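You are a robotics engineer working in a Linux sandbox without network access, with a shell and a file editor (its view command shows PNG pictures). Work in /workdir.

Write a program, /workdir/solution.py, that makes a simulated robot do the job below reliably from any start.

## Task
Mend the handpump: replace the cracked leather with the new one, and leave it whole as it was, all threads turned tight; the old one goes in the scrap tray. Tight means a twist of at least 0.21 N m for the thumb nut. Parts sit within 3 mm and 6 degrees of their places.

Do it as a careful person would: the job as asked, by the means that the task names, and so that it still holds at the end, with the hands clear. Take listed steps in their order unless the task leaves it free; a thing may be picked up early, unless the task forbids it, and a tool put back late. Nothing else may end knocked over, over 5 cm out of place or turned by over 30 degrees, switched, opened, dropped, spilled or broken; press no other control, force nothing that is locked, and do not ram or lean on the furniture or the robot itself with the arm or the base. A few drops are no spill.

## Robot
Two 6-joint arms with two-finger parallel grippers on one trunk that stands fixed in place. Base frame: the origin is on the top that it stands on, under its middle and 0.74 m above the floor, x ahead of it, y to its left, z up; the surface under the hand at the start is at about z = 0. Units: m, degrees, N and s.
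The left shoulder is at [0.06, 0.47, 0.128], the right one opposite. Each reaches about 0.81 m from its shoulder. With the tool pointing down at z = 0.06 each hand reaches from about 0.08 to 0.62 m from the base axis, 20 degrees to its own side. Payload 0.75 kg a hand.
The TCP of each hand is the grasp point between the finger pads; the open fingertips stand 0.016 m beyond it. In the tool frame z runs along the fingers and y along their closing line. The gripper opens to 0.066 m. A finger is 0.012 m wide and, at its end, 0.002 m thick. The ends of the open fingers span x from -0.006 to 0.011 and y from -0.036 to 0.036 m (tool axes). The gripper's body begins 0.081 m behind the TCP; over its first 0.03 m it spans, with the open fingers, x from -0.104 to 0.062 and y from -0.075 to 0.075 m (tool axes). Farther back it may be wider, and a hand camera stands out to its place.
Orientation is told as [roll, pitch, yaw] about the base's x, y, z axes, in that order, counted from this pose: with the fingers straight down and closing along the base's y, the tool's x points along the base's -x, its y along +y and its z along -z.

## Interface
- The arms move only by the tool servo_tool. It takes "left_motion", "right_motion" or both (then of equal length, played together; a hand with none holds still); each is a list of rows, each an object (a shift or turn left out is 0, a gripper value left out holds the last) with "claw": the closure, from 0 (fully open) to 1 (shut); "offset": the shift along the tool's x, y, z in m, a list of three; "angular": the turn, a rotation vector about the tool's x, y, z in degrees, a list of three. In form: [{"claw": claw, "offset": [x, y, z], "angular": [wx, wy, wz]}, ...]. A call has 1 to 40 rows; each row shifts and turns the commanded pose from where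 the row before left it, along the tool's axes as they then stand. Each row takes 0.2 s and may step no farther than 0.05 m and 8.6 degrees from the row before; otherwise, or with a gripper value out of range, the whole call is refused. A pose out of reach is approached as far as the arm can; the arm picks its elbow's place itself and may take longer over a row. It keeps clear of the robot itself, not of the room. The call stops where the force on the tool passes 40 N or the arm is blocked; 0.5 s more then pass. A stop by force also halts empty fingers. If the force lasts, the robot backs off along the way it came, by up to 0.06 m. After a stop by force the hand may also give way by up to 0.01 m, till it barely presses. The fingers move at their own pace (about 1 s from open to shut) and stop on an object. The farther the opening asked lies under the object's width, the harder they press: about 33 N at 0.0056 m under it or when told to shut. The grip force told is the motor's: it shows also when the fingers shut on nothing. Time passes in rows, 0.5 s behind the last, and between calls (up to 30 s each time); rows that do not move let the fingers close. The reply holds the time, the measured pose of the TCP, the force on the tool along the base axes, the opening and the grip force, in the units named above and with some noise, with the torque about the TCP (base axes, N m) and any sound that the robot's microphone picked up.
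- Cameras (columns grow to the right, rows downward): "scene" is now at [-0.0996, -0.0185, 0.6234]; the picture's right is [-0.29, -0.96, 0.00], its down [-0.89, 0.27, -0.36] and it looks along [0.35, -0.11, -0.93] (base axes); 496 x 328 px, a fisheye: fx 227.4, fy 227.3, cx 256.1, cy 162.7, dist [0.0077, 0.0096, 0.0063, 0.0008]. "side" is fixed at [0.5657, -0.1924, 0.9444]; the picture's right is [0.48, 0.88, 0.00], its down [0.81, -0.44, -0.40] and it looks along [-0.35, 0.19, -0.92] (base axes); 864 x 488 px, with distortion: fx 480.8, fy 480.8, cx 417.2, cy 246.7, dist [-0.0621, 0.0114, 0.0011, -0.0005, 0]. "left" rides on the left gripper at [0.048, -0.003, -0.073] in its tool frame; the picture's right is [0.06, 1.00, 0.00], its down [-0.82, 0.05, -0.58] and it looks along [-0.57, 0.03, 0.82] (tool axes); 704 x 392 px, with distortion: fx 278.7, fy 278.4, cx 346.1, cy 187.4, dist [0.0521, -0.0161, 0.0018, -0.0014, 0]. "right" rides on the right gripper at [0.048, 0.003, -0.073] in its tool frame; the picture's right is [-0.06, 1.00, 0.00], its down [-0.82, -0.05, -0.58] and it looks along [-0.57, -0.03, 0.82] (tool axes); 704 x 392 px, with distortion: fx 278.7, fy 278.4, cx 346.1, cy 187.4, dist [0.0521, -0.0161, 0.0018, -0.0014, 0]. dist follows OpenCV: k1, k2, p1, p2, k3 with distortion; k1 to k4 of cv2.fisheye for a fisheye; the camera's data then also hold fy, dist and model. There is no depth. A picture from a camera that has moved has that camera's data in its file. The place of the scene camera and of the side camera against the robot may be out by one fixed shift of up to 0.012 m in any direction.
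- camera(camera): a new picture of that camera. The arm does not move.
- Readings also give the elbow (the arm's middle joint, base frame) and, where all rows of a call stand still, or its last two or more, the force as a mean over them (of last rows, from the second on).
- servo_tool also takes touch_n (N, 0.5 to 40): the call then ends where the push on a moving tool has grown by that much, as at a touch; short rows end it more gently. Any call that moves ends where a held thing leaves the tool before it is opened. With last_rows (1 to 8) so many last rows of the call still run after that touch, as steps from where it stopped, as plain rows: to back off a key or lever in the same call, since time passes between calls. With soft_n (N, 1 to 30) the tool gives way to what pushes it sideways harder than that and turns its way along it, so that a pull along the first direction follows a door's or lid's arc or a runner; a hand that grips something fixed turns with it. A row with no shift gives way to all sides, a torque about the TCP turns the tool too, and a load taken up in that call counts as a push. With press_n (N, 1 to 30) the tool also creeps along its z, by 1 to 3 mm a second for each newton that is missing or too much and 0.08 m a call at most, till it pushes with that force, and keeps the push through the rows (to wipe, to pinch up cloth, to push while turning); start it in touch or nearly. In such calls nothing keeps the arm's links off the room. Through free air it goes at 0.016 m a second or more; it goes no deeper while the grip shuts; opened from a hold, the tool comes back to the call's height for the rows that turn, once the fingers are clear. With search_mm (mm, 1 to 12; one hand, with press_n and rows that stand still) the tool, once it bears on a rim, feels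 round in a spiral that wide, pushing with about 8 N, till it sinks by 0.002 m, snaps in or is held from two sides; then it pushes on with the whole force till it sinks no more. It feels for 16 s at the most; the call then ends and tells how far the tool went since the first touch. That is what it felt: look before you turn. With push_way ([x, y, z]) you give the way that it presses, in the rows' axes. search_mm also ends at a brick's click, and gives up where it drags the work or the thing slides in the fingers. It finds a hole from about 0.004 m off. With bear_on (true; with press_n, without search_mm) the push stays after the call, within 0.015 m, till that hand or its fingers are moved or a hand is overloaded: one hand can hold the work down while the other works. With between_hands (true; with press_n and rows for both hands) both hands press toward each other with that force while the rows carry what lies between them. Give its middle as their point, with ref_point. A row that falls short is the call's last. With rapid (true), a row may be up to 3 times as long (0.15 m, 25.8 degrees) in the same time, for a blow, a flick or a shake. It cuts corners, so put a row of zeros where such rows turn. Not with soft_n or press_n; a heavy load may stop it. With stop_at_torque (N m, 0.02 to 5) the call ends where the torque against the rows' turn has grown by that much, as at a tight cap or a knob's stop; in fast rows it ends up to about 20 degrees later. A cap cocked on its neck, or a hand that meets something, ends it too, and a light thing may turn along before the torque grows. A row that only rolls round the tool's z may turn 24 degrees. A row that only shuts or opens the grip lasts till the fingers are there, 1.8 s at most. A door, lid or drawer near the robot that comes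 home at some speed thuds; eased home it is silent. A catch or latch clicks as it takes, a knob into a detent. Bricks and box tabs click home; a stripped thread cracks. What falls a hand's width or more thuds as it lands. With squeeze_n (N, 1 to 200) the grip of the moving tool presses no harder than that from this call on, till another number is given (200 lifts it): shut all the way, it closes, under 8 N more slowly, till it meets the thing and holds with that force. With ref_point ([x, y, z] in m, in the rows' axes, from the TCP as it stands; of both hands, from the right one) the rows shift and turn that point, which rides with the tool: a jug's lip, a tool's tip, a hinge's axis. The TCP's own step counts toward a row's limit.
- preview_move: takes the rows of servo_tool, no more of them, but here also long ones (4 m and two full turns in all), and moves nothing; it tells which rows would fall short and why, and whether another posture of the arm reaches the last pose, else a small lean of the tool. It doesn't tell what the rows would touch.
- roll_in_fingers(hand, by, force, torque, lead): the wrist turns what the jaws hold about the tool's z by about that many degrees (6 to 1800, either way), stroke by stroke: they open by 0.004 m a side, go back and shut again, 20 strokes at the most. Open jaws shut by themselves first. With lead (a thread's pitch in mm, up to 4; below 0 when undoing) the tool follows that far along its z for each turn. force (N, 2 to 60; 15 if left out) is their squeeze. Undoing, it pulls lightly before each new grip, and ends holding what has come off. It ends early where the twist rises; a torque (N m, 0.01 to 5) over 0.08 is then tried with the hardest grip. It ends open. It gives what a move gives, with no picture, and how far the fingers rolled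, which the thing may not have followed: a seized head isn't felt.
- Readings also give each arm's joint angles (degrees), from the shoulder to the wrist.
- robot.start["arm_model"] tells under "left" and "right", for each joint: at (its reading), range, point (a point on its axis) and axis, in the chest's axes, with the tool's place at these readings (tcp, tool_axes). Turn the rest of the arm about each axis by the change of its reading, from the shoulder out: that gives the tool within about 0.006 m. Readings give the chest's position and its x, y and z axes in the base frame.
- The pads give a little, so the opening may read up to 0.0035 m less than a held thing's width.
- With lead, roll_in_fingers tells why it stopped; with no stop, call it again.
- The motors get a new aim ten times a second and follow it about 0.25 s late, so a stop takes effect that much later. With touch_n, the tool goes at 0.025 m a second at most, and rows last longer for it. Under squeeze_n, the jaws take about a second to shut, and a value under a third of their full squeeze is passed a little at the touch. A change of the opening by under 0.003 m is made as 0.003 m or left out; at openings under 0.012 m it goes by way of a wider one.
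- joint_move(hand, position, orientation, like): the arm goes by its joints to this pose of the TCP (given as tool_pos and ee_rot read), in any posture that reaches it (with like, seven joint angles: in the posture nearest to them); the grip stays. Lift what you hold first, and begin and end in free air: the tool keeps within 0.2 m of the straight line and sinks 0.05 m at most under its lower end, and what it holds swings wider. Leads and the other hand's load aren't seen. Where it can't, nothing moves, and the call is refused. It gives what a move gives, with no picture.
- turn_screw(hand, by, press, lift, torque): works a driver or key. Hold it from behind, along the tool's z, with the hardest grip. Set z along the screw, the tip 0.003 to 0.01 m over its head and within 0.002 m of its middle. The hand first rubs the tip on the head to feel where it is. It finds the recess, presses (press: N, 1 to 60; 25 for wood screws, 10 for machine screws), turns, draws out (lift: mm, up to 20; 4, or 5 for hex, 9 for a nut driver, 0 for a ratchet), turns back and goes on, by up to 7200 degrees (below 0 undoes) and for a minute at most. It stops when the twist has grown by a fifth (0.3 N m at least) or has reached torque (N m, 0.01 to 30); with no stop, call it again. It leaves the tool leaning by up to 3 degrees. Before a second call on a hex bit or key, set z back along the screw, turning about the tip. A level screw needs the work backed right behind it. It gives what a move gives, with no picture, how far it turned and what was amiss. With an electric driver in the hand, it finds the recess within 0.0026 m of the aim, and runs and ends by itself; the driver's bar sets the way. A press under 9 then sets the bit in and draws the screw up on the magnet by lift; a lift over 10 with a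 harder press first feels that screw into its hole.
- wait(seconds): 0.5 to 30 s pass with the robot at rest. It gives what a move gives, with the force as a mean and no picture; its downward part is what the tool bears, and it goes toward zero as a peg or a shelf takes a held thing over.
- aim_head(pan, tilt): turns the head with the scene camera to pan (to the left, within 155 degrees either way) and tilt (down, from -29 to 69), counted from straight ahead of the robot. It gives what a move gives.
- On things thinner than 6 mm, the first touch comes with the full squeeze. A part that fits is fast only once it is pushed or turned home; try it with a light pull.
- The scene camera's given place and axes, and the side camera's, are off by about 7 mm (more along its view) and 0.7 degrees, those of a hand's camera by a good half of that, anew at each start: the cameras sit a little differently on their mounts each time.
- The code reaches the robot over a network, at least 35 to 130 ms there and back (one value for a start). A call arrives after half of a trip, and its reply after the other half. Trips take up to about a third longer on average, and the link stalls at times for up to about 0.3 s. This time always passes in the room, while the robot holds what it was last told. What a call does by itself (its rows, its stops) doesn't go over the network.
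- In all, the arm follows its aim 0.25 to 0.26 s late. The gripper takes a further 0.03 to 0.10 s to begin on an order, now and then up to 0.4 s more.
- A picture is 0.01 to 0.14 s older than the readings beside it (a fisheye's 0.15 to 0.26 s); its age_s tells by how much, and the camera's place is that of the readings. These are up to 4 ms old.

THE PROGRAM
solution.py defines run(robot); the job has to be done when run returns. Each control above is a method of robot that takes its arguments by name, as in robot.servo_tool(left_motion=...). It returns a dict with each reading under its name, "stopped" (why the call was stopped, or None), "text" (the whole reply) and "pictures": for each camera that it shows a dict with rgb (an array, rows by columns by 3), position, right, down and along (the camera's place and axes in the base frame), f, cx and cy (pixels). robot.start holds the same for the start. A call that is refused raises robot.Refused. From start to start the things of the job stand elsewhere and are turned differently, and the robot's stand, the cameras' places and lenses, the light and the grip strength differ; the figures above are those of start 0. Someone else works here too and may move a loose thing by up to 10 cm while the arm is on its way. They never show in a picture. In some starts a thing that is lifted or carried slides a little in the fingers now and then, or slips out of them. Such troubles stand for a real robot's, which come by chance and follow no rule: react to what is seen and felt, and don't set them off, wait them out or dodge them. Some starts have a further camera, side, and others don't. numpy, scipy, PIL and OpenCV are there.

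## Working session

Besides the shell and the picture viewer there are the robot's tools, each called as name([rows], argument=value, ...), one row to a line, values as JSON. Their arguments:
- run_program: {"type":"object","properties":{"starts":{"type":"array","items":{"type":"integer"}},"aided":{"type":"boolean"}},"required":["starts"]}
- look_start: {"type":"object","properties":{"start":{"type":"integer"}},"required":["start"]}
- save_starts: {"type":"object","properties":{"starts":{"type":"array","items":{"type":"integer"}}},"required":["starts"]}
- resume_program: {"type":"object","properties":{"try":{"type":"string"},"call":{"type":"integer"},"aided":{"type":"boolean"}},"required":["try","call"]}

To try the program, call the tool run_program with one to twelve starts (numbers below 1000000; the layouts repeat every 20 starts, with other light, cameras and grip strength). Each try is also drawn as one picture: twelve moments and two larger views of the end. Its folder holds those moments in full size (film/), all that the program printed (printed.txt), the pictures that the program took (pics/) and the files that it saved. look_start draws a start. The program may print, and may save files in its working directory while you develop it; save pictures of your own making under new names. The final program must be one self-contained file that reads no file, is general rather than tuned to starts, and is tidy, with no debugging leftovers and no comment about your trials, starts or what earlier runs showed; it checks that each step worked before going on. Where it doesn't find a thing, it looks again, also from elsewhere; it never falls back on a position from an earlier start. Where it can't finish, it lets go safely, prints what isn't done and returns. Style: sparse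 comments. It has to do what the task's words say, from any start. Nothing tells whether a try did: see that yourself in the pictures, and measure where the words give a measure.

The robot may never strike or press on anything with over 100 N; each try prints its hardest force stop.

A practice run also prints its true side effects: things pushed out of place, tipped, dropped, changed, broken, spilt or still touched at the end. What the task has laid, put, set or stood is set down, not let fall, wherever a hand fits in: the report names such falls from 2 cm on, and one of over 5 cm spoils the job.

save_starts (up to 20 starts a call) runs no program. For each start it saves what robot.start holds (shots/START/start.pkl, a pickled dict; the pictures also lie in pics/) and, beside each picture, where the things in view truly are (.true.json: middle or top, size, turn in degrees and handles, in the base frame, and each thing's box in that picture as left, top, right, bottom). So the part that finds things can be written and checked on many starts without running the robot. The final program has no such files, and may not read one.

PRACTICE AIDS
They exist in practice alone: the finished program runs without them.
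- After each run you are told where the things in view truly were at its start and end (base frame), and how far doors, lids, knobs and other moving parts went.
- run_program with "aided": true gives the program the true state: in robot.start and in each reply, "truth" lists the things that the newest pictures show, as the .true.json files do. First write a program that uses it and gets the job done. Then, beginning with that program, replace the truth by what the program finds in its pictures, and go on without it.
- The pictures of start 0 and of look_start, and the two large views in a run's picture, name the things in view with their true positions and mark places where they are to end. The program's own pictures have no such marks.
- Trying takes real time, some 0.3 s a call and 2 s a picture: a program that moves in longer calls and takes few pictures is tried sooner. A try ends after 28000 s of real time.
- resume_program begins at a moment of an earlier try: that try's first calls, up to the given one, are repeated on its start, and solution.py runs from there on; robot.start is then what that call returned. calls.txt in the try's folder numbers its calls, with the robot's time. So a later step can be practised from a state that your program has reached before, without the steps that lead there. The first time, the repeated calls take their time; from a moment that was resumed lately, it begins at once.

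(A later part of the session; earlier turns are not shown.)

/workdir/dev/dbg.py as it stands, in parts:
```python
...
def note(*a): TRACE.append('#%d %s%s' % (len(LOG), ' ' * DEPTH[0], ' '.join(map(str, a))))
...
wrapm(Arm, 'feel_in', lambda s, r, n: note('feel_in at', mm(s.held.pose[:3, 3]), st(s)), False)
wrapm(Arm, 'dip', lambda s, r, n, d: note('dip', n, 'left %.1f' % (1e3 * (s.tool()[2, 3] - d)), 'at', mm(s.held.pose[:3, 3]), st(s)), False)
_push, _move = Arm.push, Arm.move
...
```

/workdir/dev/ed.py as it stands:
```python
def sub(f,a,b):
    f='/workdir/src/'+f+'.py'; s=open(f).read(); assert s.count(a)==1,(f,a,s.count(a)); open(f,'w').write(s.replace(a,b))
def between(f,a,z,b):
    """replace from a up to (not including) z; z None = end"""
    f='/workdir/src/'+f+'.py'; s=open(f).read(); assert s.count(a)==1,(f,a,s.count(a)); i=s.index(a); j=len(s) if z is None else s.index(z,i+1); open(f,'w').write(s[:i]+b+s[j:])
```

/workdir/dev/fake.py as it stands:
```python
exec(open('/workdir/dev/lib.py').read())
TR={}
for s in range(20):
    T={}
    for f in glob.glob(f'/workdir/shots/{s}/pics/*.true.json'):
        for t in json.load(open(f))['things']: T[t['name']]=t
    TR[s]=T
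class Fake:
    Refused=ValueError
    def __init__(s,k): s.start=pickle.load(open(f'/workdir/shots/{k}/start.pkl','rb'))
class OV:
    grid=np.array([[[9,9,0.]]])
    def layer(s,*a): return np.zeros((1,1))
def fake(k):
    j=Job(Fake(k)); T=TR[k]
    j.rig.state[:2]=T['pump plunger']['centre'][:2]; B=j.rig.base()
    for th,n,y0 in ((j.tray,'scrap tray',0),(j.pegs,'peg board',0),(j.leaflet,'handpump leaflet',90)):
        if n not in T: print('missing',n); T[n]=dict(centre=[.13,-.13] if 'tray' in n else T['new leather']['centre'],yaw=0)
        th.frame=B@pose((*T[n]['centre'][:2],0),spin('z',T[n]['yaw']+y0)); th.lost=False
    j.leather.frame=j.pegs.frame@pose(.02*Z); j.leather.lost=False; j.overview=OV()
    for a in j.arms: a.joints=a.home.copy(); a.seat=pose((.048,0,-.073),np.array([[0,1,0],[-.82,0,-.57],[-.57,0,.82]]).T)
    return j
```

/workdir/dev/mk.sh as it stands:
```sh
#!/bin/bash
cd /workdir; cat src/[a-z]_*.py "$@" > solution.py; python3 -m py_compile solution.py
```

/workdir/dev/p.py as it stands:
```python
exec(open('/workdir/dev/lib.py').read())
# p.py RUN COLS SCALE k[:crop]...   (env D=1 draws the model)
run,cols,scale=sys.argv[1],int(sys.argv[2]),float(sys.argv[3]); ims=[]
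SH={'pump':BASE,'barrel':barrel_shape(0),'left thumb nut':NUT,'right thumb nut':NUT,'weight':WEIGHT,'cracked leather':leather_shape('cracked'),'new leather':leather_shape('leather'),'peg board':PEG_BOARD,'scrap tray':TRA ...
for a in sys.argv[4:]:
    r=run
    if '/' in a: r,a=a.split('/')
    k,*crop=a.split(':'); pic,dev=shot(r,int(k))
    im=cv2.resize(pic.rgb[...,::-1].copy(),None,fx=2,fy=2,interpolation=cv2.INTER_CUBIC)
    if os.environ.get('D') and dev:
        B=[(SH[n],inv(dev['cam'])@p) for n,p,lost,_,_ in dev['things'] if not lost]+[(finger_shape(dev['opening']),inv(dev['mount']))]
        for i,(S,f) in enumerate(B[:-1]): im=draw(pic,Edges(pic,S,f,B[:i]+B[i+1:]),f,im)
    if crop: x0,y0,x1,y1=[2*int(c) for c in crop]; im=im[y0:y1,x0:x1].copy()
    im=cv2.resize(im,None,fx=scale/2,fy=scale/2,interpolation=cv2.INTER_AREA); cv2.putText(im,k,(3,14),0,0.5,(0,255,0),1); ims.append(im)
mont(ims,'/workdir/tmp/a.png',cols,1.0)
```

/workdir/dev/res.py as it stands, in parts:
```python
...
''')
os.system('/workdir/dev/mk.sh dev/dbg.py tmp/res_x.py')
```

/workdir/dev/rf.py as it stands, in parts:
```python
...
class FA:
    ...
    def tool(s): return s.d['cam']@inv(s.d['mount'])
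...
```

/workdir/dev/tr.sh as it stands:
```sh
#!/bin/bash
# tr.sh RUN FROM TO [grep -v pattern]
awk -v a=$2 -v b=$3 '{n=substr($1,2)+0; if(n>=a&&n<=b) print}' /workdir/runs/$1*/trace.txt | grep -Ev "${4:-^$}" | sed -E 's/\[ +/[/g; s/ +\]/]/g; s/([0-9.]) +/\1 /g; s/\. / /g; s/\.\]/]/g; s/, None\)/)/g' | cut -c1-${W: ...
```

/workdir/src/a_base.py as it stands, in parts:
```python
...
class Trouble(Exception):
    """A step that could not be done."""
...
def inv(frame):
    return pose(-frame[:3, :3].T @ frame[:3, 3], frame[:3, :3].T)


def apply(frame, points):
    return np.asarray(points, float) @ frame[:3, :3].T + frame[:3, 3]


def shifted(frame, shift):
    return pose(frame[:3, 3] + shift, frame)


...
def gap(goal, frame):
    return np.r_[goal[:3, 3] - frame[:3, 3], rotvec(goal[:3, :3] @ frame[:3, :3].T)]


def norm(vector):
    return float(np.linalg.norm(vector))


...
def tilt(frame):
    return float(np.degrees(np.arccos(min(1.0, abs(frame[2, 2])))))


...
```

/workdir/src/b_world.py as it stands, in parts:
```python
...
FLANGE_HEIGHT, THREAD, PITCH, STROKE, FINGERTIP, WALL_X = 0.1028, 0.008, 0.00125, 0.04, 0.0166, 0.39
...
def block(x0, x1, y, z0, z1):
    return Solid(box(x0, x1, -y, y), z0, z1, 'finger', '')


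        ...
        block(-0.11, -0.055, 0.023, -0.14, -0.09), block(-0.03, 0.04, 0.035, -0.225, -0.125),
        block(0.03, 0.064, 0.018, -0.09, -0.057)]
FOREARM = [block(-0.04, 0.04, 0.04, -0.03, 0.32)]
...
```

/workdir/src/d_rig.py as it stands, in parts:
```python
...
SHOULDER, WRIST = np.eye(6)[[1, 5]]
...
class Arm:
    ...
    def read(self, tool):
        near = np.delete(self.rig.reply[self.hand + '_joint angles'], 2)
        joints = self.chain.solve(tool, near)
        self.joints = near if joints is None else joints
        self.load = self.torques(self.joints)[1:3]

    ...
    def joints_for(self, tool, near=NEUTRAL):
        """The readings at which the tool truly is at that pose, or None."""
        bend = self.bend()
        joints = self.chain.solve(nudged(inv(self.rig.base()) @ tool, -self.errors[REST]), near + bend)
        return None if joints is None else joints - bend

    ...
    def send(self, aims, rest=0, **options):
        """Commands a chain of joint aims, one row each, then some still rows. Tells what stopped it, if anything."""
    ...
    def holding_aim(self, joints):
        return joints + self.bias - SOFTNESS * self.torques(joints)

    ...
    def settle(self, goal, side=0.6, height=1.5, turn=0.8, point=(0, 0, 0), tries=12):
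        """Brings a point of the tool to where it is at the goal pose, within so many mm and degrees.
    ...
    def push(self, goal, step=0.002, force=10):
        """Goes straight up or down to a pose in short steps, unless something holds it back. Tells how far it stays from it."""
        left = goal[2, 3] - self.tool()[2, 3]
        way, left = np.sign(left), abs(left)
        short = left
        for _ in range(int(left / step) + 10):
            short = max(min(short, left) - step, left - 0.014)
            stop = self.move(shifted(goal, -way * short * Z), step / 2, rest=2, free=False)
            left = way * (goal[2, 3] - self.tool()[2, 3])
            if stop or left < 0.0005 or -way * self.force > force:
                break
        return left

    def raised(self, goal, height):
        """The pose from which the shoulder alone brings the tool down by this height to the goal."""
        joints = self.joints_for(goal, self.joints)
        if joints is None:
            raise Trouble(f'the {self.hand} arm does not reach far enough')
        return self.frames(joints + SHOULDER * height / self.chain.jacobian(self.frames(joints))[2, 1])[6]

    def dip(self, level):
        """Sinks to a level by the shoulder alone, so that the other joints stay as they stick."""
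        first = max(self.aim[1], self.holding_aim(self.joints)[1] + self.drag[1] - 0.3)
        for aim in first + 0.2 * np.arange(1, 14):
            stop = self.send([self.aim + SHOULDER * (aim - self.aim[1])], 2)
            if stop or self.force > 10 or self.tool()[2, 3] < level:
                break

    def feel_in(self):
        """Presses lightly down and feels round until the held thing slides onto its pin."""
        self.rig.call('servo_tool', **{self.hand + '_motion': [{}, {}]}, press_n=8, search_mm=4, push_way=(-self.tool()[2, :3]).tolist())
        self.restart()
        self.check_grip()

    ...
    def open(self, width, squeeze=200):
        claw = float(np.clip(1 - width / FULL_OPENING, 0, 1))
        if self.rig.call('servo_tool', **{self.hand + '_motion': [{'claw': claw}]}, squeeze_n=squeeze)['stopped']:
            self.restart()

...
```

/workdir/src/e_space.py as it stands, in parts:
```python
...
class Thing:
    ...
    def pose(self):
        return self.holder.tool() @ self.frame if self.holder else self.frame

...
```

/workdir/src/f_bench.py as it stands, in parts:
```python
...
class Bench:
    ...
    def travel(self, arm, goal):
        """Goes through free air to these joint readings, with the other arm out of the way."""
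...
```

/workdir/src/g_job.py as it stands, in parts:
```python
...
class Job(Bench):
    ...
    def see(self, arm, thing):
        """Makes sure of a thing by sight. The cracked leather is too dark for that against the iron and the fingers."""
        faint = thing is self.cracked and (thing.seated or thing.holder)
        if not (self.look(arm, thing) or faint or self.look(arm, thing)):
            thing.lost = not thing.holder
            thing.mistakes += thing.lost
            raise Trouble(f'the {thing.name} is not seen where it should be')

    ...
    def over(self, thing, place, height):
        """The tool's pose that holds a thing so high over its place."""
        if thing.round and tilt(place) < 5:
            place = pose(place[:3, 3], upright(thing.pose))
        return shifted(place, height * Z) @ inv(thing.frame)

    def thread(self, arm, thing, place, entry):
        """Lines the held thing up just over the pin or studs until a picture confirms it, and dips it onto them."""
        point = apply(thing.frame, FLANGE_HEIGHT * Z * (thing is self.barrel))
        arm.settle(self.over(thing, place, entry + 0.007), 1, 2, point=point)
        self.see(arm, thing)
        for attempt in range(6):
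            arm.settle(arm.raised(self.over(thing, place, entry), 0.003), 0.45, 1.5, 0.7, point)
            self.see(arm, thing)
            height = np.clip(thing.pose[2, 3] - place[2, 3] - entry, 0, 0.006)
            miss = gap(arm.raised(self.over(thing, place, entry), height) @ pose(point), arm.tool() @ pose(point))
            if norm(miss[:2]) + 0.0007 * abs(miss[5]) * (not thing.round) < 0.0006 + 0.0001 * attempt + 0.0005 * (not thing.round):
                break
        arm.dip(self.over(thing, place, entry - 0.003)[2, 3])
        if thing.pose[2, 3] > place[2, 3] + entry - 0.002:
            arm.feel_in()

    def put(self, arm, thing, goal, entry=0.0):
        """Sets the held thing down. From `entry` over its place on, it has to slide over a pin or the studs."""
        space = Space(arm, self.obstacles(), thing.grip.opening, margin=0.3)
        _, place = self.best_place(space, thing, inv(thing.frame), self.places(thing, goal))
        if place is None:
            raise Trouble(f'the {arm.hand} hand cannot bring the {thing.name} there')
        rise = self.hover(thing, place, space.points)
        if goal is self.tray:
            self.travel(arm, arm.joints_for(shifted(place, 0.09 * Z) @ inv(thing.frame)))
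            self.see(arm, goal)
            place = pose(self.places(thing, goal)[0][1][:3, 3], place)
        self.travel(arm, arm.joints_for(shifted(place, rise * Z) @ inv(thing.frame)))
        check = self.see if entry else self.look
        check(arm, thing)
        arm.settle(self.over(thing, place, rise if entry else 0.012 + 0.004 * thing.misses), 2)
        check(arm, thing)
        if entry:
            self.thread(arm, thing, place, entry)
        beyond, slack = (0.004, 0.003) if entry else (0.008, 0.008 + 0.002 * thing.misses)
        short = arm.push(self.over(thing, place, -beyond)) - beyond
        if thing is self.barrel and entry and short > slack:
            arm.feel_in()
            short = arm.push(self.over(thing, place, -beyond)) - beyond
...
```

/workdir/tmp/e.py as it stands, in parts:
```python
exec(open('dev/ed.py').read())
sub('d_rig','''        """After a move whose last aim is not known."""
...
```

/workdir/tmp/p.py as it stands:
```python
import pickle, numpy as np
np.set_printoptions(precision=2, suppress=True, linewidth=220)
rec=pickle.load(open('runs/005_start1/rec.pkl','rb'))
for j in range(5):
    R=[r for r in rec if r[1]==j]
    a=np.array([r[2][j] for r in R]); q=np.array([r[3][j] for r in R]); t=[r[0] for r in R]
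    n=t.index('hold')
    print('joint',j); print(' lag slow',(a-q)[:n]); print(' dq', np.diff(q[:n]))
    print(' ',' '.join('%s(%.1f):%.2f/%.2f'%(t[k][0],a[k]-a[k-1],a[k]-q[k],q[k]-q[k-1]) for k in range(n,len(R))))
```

View /workdir/tmp/a.png

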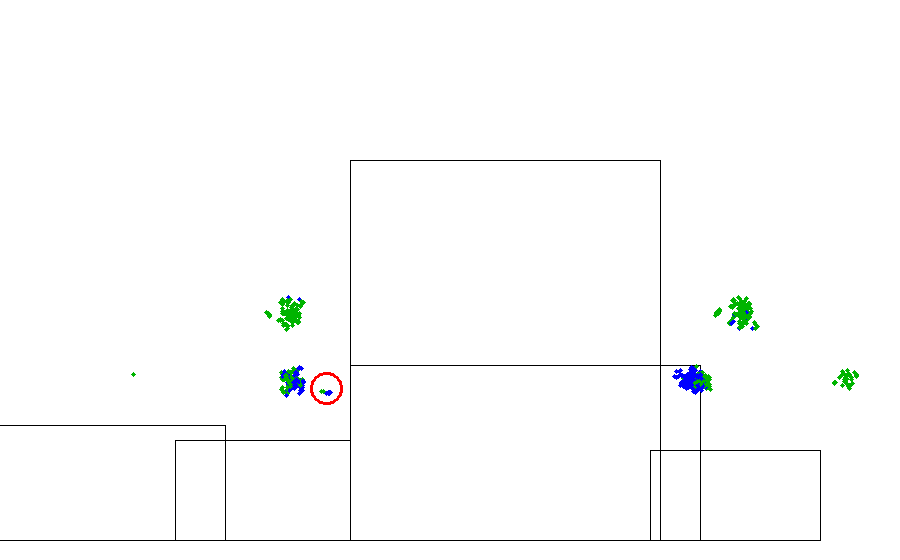

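```bash
cd /workdir; python3 - <<'E'
exec(open('dev/ed.py').read())
sub('b_world',"        block(0.03, 0.064, 0.018, -0.09, -0.057)]","        block(0.03, 0.064, 0.018, -0.09, -0.057), block(-0.034, -0.03, 0.04, -0.135, -0.093)]")
sub('d_rig','''            left = way * (goal[2, 3] - self.tool()[2, 3])
            if stop or left''','''            if not stop and -way * self.force > force:
                stop = self.send([self.aim], 3)
            left = way * (goal[2, 3] - self.tool()[2, 3])
            if stop or left''')
between('d_rig',"    def dip(self","    def feel_in",'''    def dip(self, done):
        """Sinks by the shoulder alone, with the other joints at ease so that they stay as they stick."""
        aim = self.holding_aim(self.joints)
        aim[1] = max(self.aim[1], aim[1] + self.drag[1] - 0.3)
        for step in range(1, 14):
            if self.send([aim + 0.2 * step * SHOULDER], 2) or self.force > 10 or done():
                break

''')
between('g_job',"    def thread(self","    def put(self",'''    def thread(self, arm, thing, place, entry):
        """Lines the held thing up just over the pin or studs and dips it onto them, anew if it drifts off."""
        point = apply(thing.frame, FLANGE_HEIGHT * Z * (thing is self.barrel))

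        def depth():
            return place[2, 3] + entry - thing.pose[2, 3]

        def off_by(limit):
            aligned = arm.raised(self.over(thing, place, entry), np.clip(-depth(), 0, 0.006))
            miss = gap(aligned @ pose(point), arm.tool() @ pose(point))
            return depth() < 0.001 and norm(miss[:2]) + (0.0007 * abs(miss[5]) - 0.0005) * (not thing.round) > limit

        arm.settle(self.over(thing, place, entry + 0.007), 1, 2, point=point)
        self.see(arm, thing)
        for attempt in range(9):
            arm.settle(arm.raised(self.over(thing, place, entry), 0.003), 0.45, 1.5, 0.7, point)
            self.see(arm, thing)
            if attempt > 4 or not off_by(0.0006 + 0.0001 * attempt):
                limit = 0.0016 if attempt < 8 else np.inf
                arm.dip(lambda: depth() > 0.003 or off_by(limit))
                if not off_by(limit):
                    break
        if depth() < 0.002:
            arm.feel_in()

''')
sub('g_job','''        check = self.see if entry else self.look
        check(arm, thing)
''','''        check, planned = self.see if entry else self.look, thing.frame
        check(arm, thing)
        if norm(gap(thing.frame, planned)[3:5 + (not thing.round)]) > 6:
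            raise Trouble(f'the {thing.name} has turned in the fingers')
''')
sub('g_job',"if norm(gap(thing.frame, planned)[3:5 + (not thing.round)]) > 6:","if tilt(inv(planned) @ thing.frame) > 6:")
s=open('dev/dbg.py').read()
s=s.replace("note('dip', n, 'left %.1f' % (1e3 * (s.tool()[2, 3] - d)), 'at'","note('dip', n, 'at'")
open('dev/dbg.py','w').write(s)
E
dev/mk.sh; cat dev/t3.py | head -30
```

```text
exec(open('/workdir/dev/fake.py').read())
for k in map(int,sys.argv[1:]):
    j=fake(k); out='%2d '%k; t0=time.time(); slow=0
    out+=' '.join('%s'%[j.astride(a,n,0,0)[0] for a in j.arms] for n in j.nuts)
    steps=[(j.nuts[0],ASIDE),(j.nuts[1],ASIDE),(j.barrel,ASIDE),(j.weight,ASIDE),(j.cracked,j.tray),(j.leather,j.seats[j.cracked]),(j.weight,j.seats[j.weight]),(j.barrel,j.seats[j.barrel])]+[(n,shifted(j.seats[n],.008*Z)) for n in j.nuts]
    for n in j.nuts: n.frame=shifted(n.frame,.008*Z)
    for th,goal in steps:
        try:
            t1=time.time()
            arm,grip=j.choose(th,goal); pts=j.obstacles(th); sp=Space(arm,pts,th.grip.opening)
            rise=j.hover(th,th.frame,pts); s0=sp.rate(j.grasp(th,grip),rise)
            s1,place=j.best_place(sp,th,grip,j.places(th,goal)); slow=max(slow,time.time()-t1)
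            arm.joints=arm.home.copy(); q=arm.joints_for(shifted(th.frame@grip,rise*Z))
            r0=Space(arm,j.obstacles(),th.grip.opening).route(q); arm.joints=q
            th.frame=inv(grip); th.holder=arm
            r1=Space(arm,pts,th.grip.width,th).route(arm.joints_for(shifted(place,j.hover(th,place,pts)*Z)@grip))
            th.holder=None; th.frame=place
            out+='|%s%s%d %.0f/%.0f r%d,%d c%.0f'%(th.name[:2],arm.hand[0].upper(),tilt(grip),s0,s1,len(r0),len(r1),1e3*min(c for _,c in r0+r1))
            if goal is ASIDE: out+=' @%.2f,%.2f'%tuple(place[:2,3])
        except Trouble as e: out+='|FAIL '+str(e); th.holder=None; th.lost=True
    print(out,'%.0fs max %.0f'%(time.time()-t0,slow),flush=True)
```

```bash
cd /workdir; W=200 dev/tr.sh 034_start206 335 362 'learn' | head -40; echo; W=200 dev/tr.sh 034_start203 380 400 'learn|open' | head -24
```

```text
#338 settle 5 [0.6 0.4 -1.4 0.1 -0 0.1]
#339 fit right thumb nut s0.66 n67 u0.4 d [0.2 0.3 -0.2 -0.1 0.1 -0] at [-0.8 -64.2 148.6] tilt 0.1 
#344 settle 5 [-0.2 -0.2 1.5 0.2 0.3 -0.1]
#345 open 0 F[3.2, 3.4, 1.0] T[-0.09, 0.41, -0.01] w28.1 g33
#346 twist 92 -> 93.9 aim 92.0 F[6.4, 12.5, 9.4] T[-0.31, 0.38, -0.22] w28.1 g32 None
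#347 !! servo_tool stopped in row 5 (right hand): the force on the tool passed its limit at 42 N (the readings are from after the stop); the commanded pose is now the measured one
#347 twist -122 -> 46.2 aim 45.8 F[-1.2, 3.5, 4.8] T[-0.14, 0.13, -0.03] w0.0 g26 stopped in row 5 (right hand): the force on the tool passed its limit at 42 N (the readings are from after the stop); 
#349 open 0.066 F[4.8, 7.9, 4.2] T[-0.13, 0.16, -0.01] w65.5 g0
#349 TROUBLE the fingers lost the right thumb nut
#350 undo right thumb nut t=524
#351 open 0.046 F[3.6, 6.3, -1.2] T[0.06, -0.06, 0.0] w45.5 g0
#352 drive right 1 [4.7 -69.7 199.5] miss [-6.4 4.2 6] q [57 41 33 -6 98 53] bias [-0.1 0.15 0.84 0.09] drag [1.21 0.39]
#353 fit right thumb nut s0.67 n53 u0.2 d [-0.1 -0.1 -0.2 0 -0 0] at [-0.9 -64.2 148.5] tilt 0.0 
#357 settle 4 [-0 0.5 -1.3 0.2 0.4 0]
#359 settle 2 [-0.9 0.9 -1.9 0.3 0 0.3]
#360 open 0.046 F[-4.6, -7.6, -4.8] T[0.15, -0.09, 0.0] w45.5 g0

#380 fit cracked leather s0.82 n41 u0.7 d [-0.4 -0.4 -0 0 0 0] at [-0.4 -0.4 42] tilt 0.0 
#381 settle 1 [0.1 0.2 -0.8 0 -0 -0]
#382 fit cracked leather s0.83 n46 u0.2 d [-0.1 0.1 0.1 0 -0 -0] at [-0.5 -0.3 42.1] tilt 0.0 
#383 settle 1 [-0.6 -0 -1 0.1 0.1 0.1]
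#384 fit cracked leather s0.72 n45 u0.1 d [0 -0 0 0 0 -0] at [-0.5 -0.3 42.1] tilt 0.0 
#385 settle 1 [0.4 -0.4 -0.3 -0.3 0 0.1]
#394 push h/lag/side/F -31.7/-1.7/1.1/-4 -26.6/-1.6/0.3/-6 -21.9/-1.9/0.9/-5 -16.4/-1.4/1.1/-5 -11.7/-1.7/1.2/-3 -6.5/-1.5/0.8/-4 -0.8/-0.8/0.5/-4 2.7/-2.3/1.5/-1
#395 fit cracked leather s0.59 n57 u0.3 d [-0 -0.2 0.1 0 0.3 0] at [-1.7 1.1 79.7] tilt 1.0 
#395 fit cracked leather s0.59 n57 u0.2 d [-0 -0.2 0.1 0.1 0.3 0.2] at [-1.7 1.1 79.7] tilt 1.0 
#395 put left cracked leather scrap tray 0.0 t=630
#395 TROUBLE the left arm does not reach far enough
#395 TROUBLE the left arm does not reach far enough
#396 carry cracked leather scrap tray t=633
#396 put left cracked leather scrap tray 0.0 t=633
#396 TROUBLE the left arm does not reach far enough
#396 TROUBLE the left arm does not reach far enough
#396 carry cracked leather scrap tray t=633
#396 put left cracked leather aside 0.0 t=633
```

```bash
cd /workdir; python3 - <<'E'
import pickle,numpy as np
L=pickle.load(open('/workdir/runs/034_start206/log.pkl','rb'))
for k in list(range(322,331))+list(range(343,350)):
    n,kw,r=L[k-1]
    if n!='camera': print(k,len(kw.get('right_motion',[])),r['right_tool_pos'],r['right_wrist_force'],r['right_ft_torque'],r['right_grip_width'],np.delete(r['right_joint angles'],2))
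print(L[346][2]['text'][-400:])
E
grep -h "force on the tool passed" runs/02[0-9]*/trace.txt runs/03*/trace.txt | grep '!!' | cut -c1-120; grep -c "lost the" runs/*/trace.txt | grep -v ':0'
```

```text
322 3 [0.3726, -0.0078, 0.1672] [9.9, 14.6, 3.7] [-0.11, 0.13, -0.03] 0.0462 [ 57.4  43.6  34.5  -4.   97.8 122.2]
323 2 [0.3729, -0.0076, 0.1671] [-1.0, -1.4, -2.2] [-0.05, 0.05, 0.0] 0.0462 [ 57.4  43.6  34.6  -4.   97.6 121.9]
324 1 [0.3733, -0.0073, 0.1672] [2.3, 1.2, -0.4] [-0.04, 0.1, 0.01] 0.0281 [ 57.4  43.6  34.6  -4.1  97.5 121.9]
325 3 [0.3728, -0.0068, 0.173] [-6.0, -8.6, -5.9] [0.18, -0.02, 0.02] 0.0281 [57.4 43.5 33.5 -4.1 98.1 93. ]
326 11 [0.373, -0.0072, 0.1715] [-5.1, -6.1, -5.2] [0.1, -0.1, 0.0] 0.0281 [  57.4   43.5   33.8   -4.3   98.  -120.8]
327 1 [0.3728, -0.007, 0.1717] [0.3, 1.6, 0.5] [-0.17, 0.03, -0.07] 0.0462 [  57.4   43.5   33.8   -4.2   98.  -121.3]
328 2 [0.3733, -0.0068, 0.1721] [2.3, 2.9, 2.4] [-0.13, 0.07, 0.02] 0.0462 [  57.4   43.5   33.8   -4.2   97.9 -121.3]
329 2 [0.3728, -0.0068, 0.1647] [-0.1, -0.7, -1.1] [0.12, -0.09, -0.02] 0.0462 [  57.4   43.5   35.1   -4.2   97.  -121.2]
330 2 [0.3722, -0.0073, 0.1711] [-5.5, -8.2, -4.5] [0.08, -0.14, 0.0] 0.0462 [  57.5   43.5   33.9   -4.1   98.1 -121.2]
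343 2 [0.3724, -0.0061, 0.1674] [6.0, 8.4, 2.7] [0.0, 0.0, 0.02] 0.0462 [ 57.4  43.5  34.7  -3.9  97.2 122.3]
344 2 [0.3731, -0.0066, 0.1662] [-0.5, -0.9, -1.1] [0.06, -0.02, -0.01] 0.0462 [ 57.4  43.5  35.   -4.2  97.1 122.1]
345 1 [0.3736, -0.0077, 0.1667] [3.2, 3.4, 1.0] [-0.09, 0.41, -0.01] 0.0281 [ 57.4  43.5  34.9  -4.4  97.3 122.1]
346 3 [0.3697, -0.0048, 0.1666] [6.4, 12.5, 9.4] [-0.31, 0.38, -0.22] 0.0281 [57.8 43.3 35.2 -4.  96.9 93.9]
347 11 [0.3516, -0.0065, 0.1657] [-1.2, 3.5, 4.8] [-0.14, 0.13, -0.03] 0.0 [ 58.7  43.2  35.5  -2.3 100.   46.1]
348 2 [0.3517, -0.0062, 0.1657] [2.0, 7.8, 8.2] [-0.14, 0.14, 0.0] 0.0 [58.8 43.1 35.5 -2.8 99.8 48.1]
349 1 [0.3571, -0.0085, 0.1646] [4.8, 7.9, 4.2] [-0.13, 0.16, -0.01] 0.0655 [58.4 43.1 35.8 -3.4 99.4 48.3]
059]
right joints allow a turn about the tool's z of: [120.0, -220.0]
chest position: [-0.0001, -0.0, 0.128]
chest axes: [[1.0, 0.0, 0.0], [0.0, 1.0, 0.0], [0.0, 0.0, 1.0]]
head pan, tilt: [-12.0, 62.0]
stops so far: 1, the hardest at 42 N
stopped in row 5 (right hand): the force on the tool passed its limit at 42 N (the readings are from after the stop); the commanded pose is now the measured one
#588   !! servo_tool stopped in row 2 (right hand): the force on the tool passed its limit at 40 N (the readings are fro
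#364  !! servo_tool the left wrist leant on something, up to 16 N | hardest press of base, trunk or arm so far: 40 N | s
#531   !! servo_tool stopped in row 2 (left hand): the force on the tool passed its limit at 41 N (the readings are from
#347  !! servo_tool stopped in row 5 (right hand): the force on the tool passed its limit at 42 N (the readings are from
runs/018_start10/trace.txt:1
runs/029_start125/trace.txt:1
runs/034_start206/trace.txt:1
```

```bash
cd /workdir; python3 - <<'E'
exec(open('dev/ed.py').read())
sub('g_job',"self.travel(arm, arm.joints_for(shifted(place, 0.09 * Z) @ inv(thing.frame)))","self.travel(arm, arm.joints_for(arm.raised(place @ inv(thing.frame), 0.09)))")
E
dev/mk.sh; (python3 dev/t3.py 0 1 2 3 4 5 6 7 8 9 > tmp/t3a.txt &  python3 dev/t3.py 10 11 12 13 14 15 16 17 18 19 > tmp/t3b.txt; wait); cat tmp/t3a.txt tmp/t3b.txt | awk -F'|' '{print substr($1,1,22) "|" $5 "|" $6 "|" $7 "|" $8; }' | sed -E 's/ r[0-9],[0-9]//g; s/ @[-0-9.,]*//g'; grep -c FAIL tmp/t3a.txt tmp/t3b.txt
```

```text
 0 [0, inf] [8, 2]|weL0 16/16 c11|crR10 7/18 c9|neR25 19/10 c10|weL0 21/16 c11
 1 [0, inf] [0, 1]|weL0 16/18 c11|crR10 6/18 c9|neL10 16/13 c9|weL0 21/16 c11
 2 [0, 28] [0, 0]|weL0 16/15 c11|crR10 10/18 c9|neL0 17/14 c10|weL0 21/16 c11
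missing scrap tray||||
 3 [0, inf] [0, 1]|weL0 16/18 c11|crL10 13/15 c9|neL29 16/14 c11|weL0 21/16 c11
 4 [0, 20] [0, 0]|weL0 16/18 c11|crR4 13/18 c10|neR4 20/13 c10|weL0 21/16 c11
 5 [0, 28] [0, 0]|weL5 17/15 c11|crR10 10/18 c9|neL4 15/14 c10|weL5 20/17 c11
 6 [0, inf] [8, 2]|weL0 16/16 c11|crR10 7/18 c9|neR25 19/10 c10|weL0 21/16 c11
 7 [0, inf] [0, 1]|weL0 16/18 c11|crR10 6/17 c9|neL0 17/14 c10|weL0 21/16 c11
 8 [0, inf] [0, 1]|weL0 16/18 c11|crR10 6/18 c9|neL4 16/14 c11|weL0 21/16 c11
 9 [0, 25] [0, 0]|weL5 17/15 c11|crR4 10/18 c10|neL0 17/14 c10|weL5 20/17 c11
10 [0, 24] [2, 0]|weL0 16/16 c11|crR4 10/19 c10|neR4 20/10 c10|weL0 21/16 c11
11 [0, 28] [0, 0]|weL5 17/15 c11|crR10 10/19 c9|neR10 19/10 c9|weL5 20/17 c11
12 [0, 8] [8, 0]|weR0 17/15 c13|crR0 14/19 c10|neR0 20/14 c10|weR0 21/17 c13
13 [0, 13] [13, 0]|weR0 16/16 c13|crR0 13/19 c10|neR0 20/13 c10|weR0 21/16 c13
14 [0, 28] [0, 0]|weL0 16/15 c11|crR10 10/18 c9|neL4 16/14 c10|weL0 21/16 c11
missing peg board||||
15 [0, 25] [0, 0]|weL0 16/15 c11|crR4 10/18 c10|neL0 18/14 c10|weL0 21/16 c11
16 [0, inf] [0, 1]|weL0 16/18 c11|crR10 6/18 c9|neL0 17/14 c10|weL0 21/16 c11
17 [0, inf] [0, 1]|weL0 16/18 c11|crR10 6/18 c9|neL4 17/14 c11|weL0 21/16 c11
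18 [0, 16] [0, 0]|weL0 16/15 c11|crR4 14/19 c10|neR0 20/13 c10|weL0 21/16 c11
19 [0, 8] [8, 0]|weL0 16/16 c11|crR0 14/19 c10|neR0 20/14 c10|weL0 21/16 c11
tmp/t3a.txt:0
tmp/t3b.txt:0
```

```bash
cd /workdir; for r in 018_start10 029_start125; do grep -B7 "lost the" runs/$r/trace.txt | sed -E 's/ +/ /g' | cut -c1-170; echo; done; python3 dev/p.py 034_start206 2 0.9 339 353
```

```text
#905 twist -40 -> -40.0 aim -40.0 F[4.2, 6.8, -2.6] T[0.3, -0.28, 0.14] w28.4 g33 None
#906 twist -38 -> -37.9 aim -38.0 F[4.4, 6.9, -1.3] T[0.34, -0.25, 0.1] w28.4 g33 None
#907 twist -36 -> -35.8 aim -36.0 F[5.3, 8.2, -0.8] T[0.24, -0.21, 0.1] w28.4 g34 None
#908 twist -34 -> -33.7 aim -34.0 F[6.7, 9.6, -0.3] T[0.2, -0.16, 0.09] w28.4 g33 None
#909 twist -27 -> -26.7 aim -27.0 F[9.3, 13.6, -1.1] T[0.06, -0.18, 0.1] w28.4 g33 None
#910 twist -20 -> -19.7 aim -20.0 F[11.0, 17.4, 0.6] T[-0.07, -0.12, 0.11] w28.4 g33 None
#911 open 0.066 F[5.7, 7.0, 1.6] T[0.06, -0.06, 0.02] w66.0 g0
#911 TROUBLE the fingers lost the right thumb nut

#161 fit left thumb nut s0.77 n85 u0.8 d [-0.4 -0.4 0.8 0. 0. -0. ] at [ 0. 64.1 149.2] tilt 0.0 T(0, 64, 150) T(0, -64, 142)
#164 settle 3 [-0.6 -0. 0.1 0.1 0.1 -0. ]
#165 open 0 F[1.3, -1.4, 0.1] T[0.01, -0.13, -0.01] w28.8 g32
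#166 twist 135 -> 137.2 aim 135.0 F[4.0, -2.6, 0.1] T[0.15, -0.05, -0.49] w28.8 g33 None
#167 !! servo_tool stopped in row 6 (left hand): the held thing left the tool; the commanded pose is now the measured one
#167 twist -165 -> 38.6 aim 38.6 F[-1.3, 2.7, -2.3] T[-0.14, -0.08, 0.02] w0.0 g24 stopped in row 6 (left hand): the held thing left the tool; the commanded pose is now t
#169 open 0.066 F[0.5, 0.3, 1.0] T[0.14, 0.02, 0.01] w65.6 g0
#169 TROUBLE the fingers lost the left thumb nut
```

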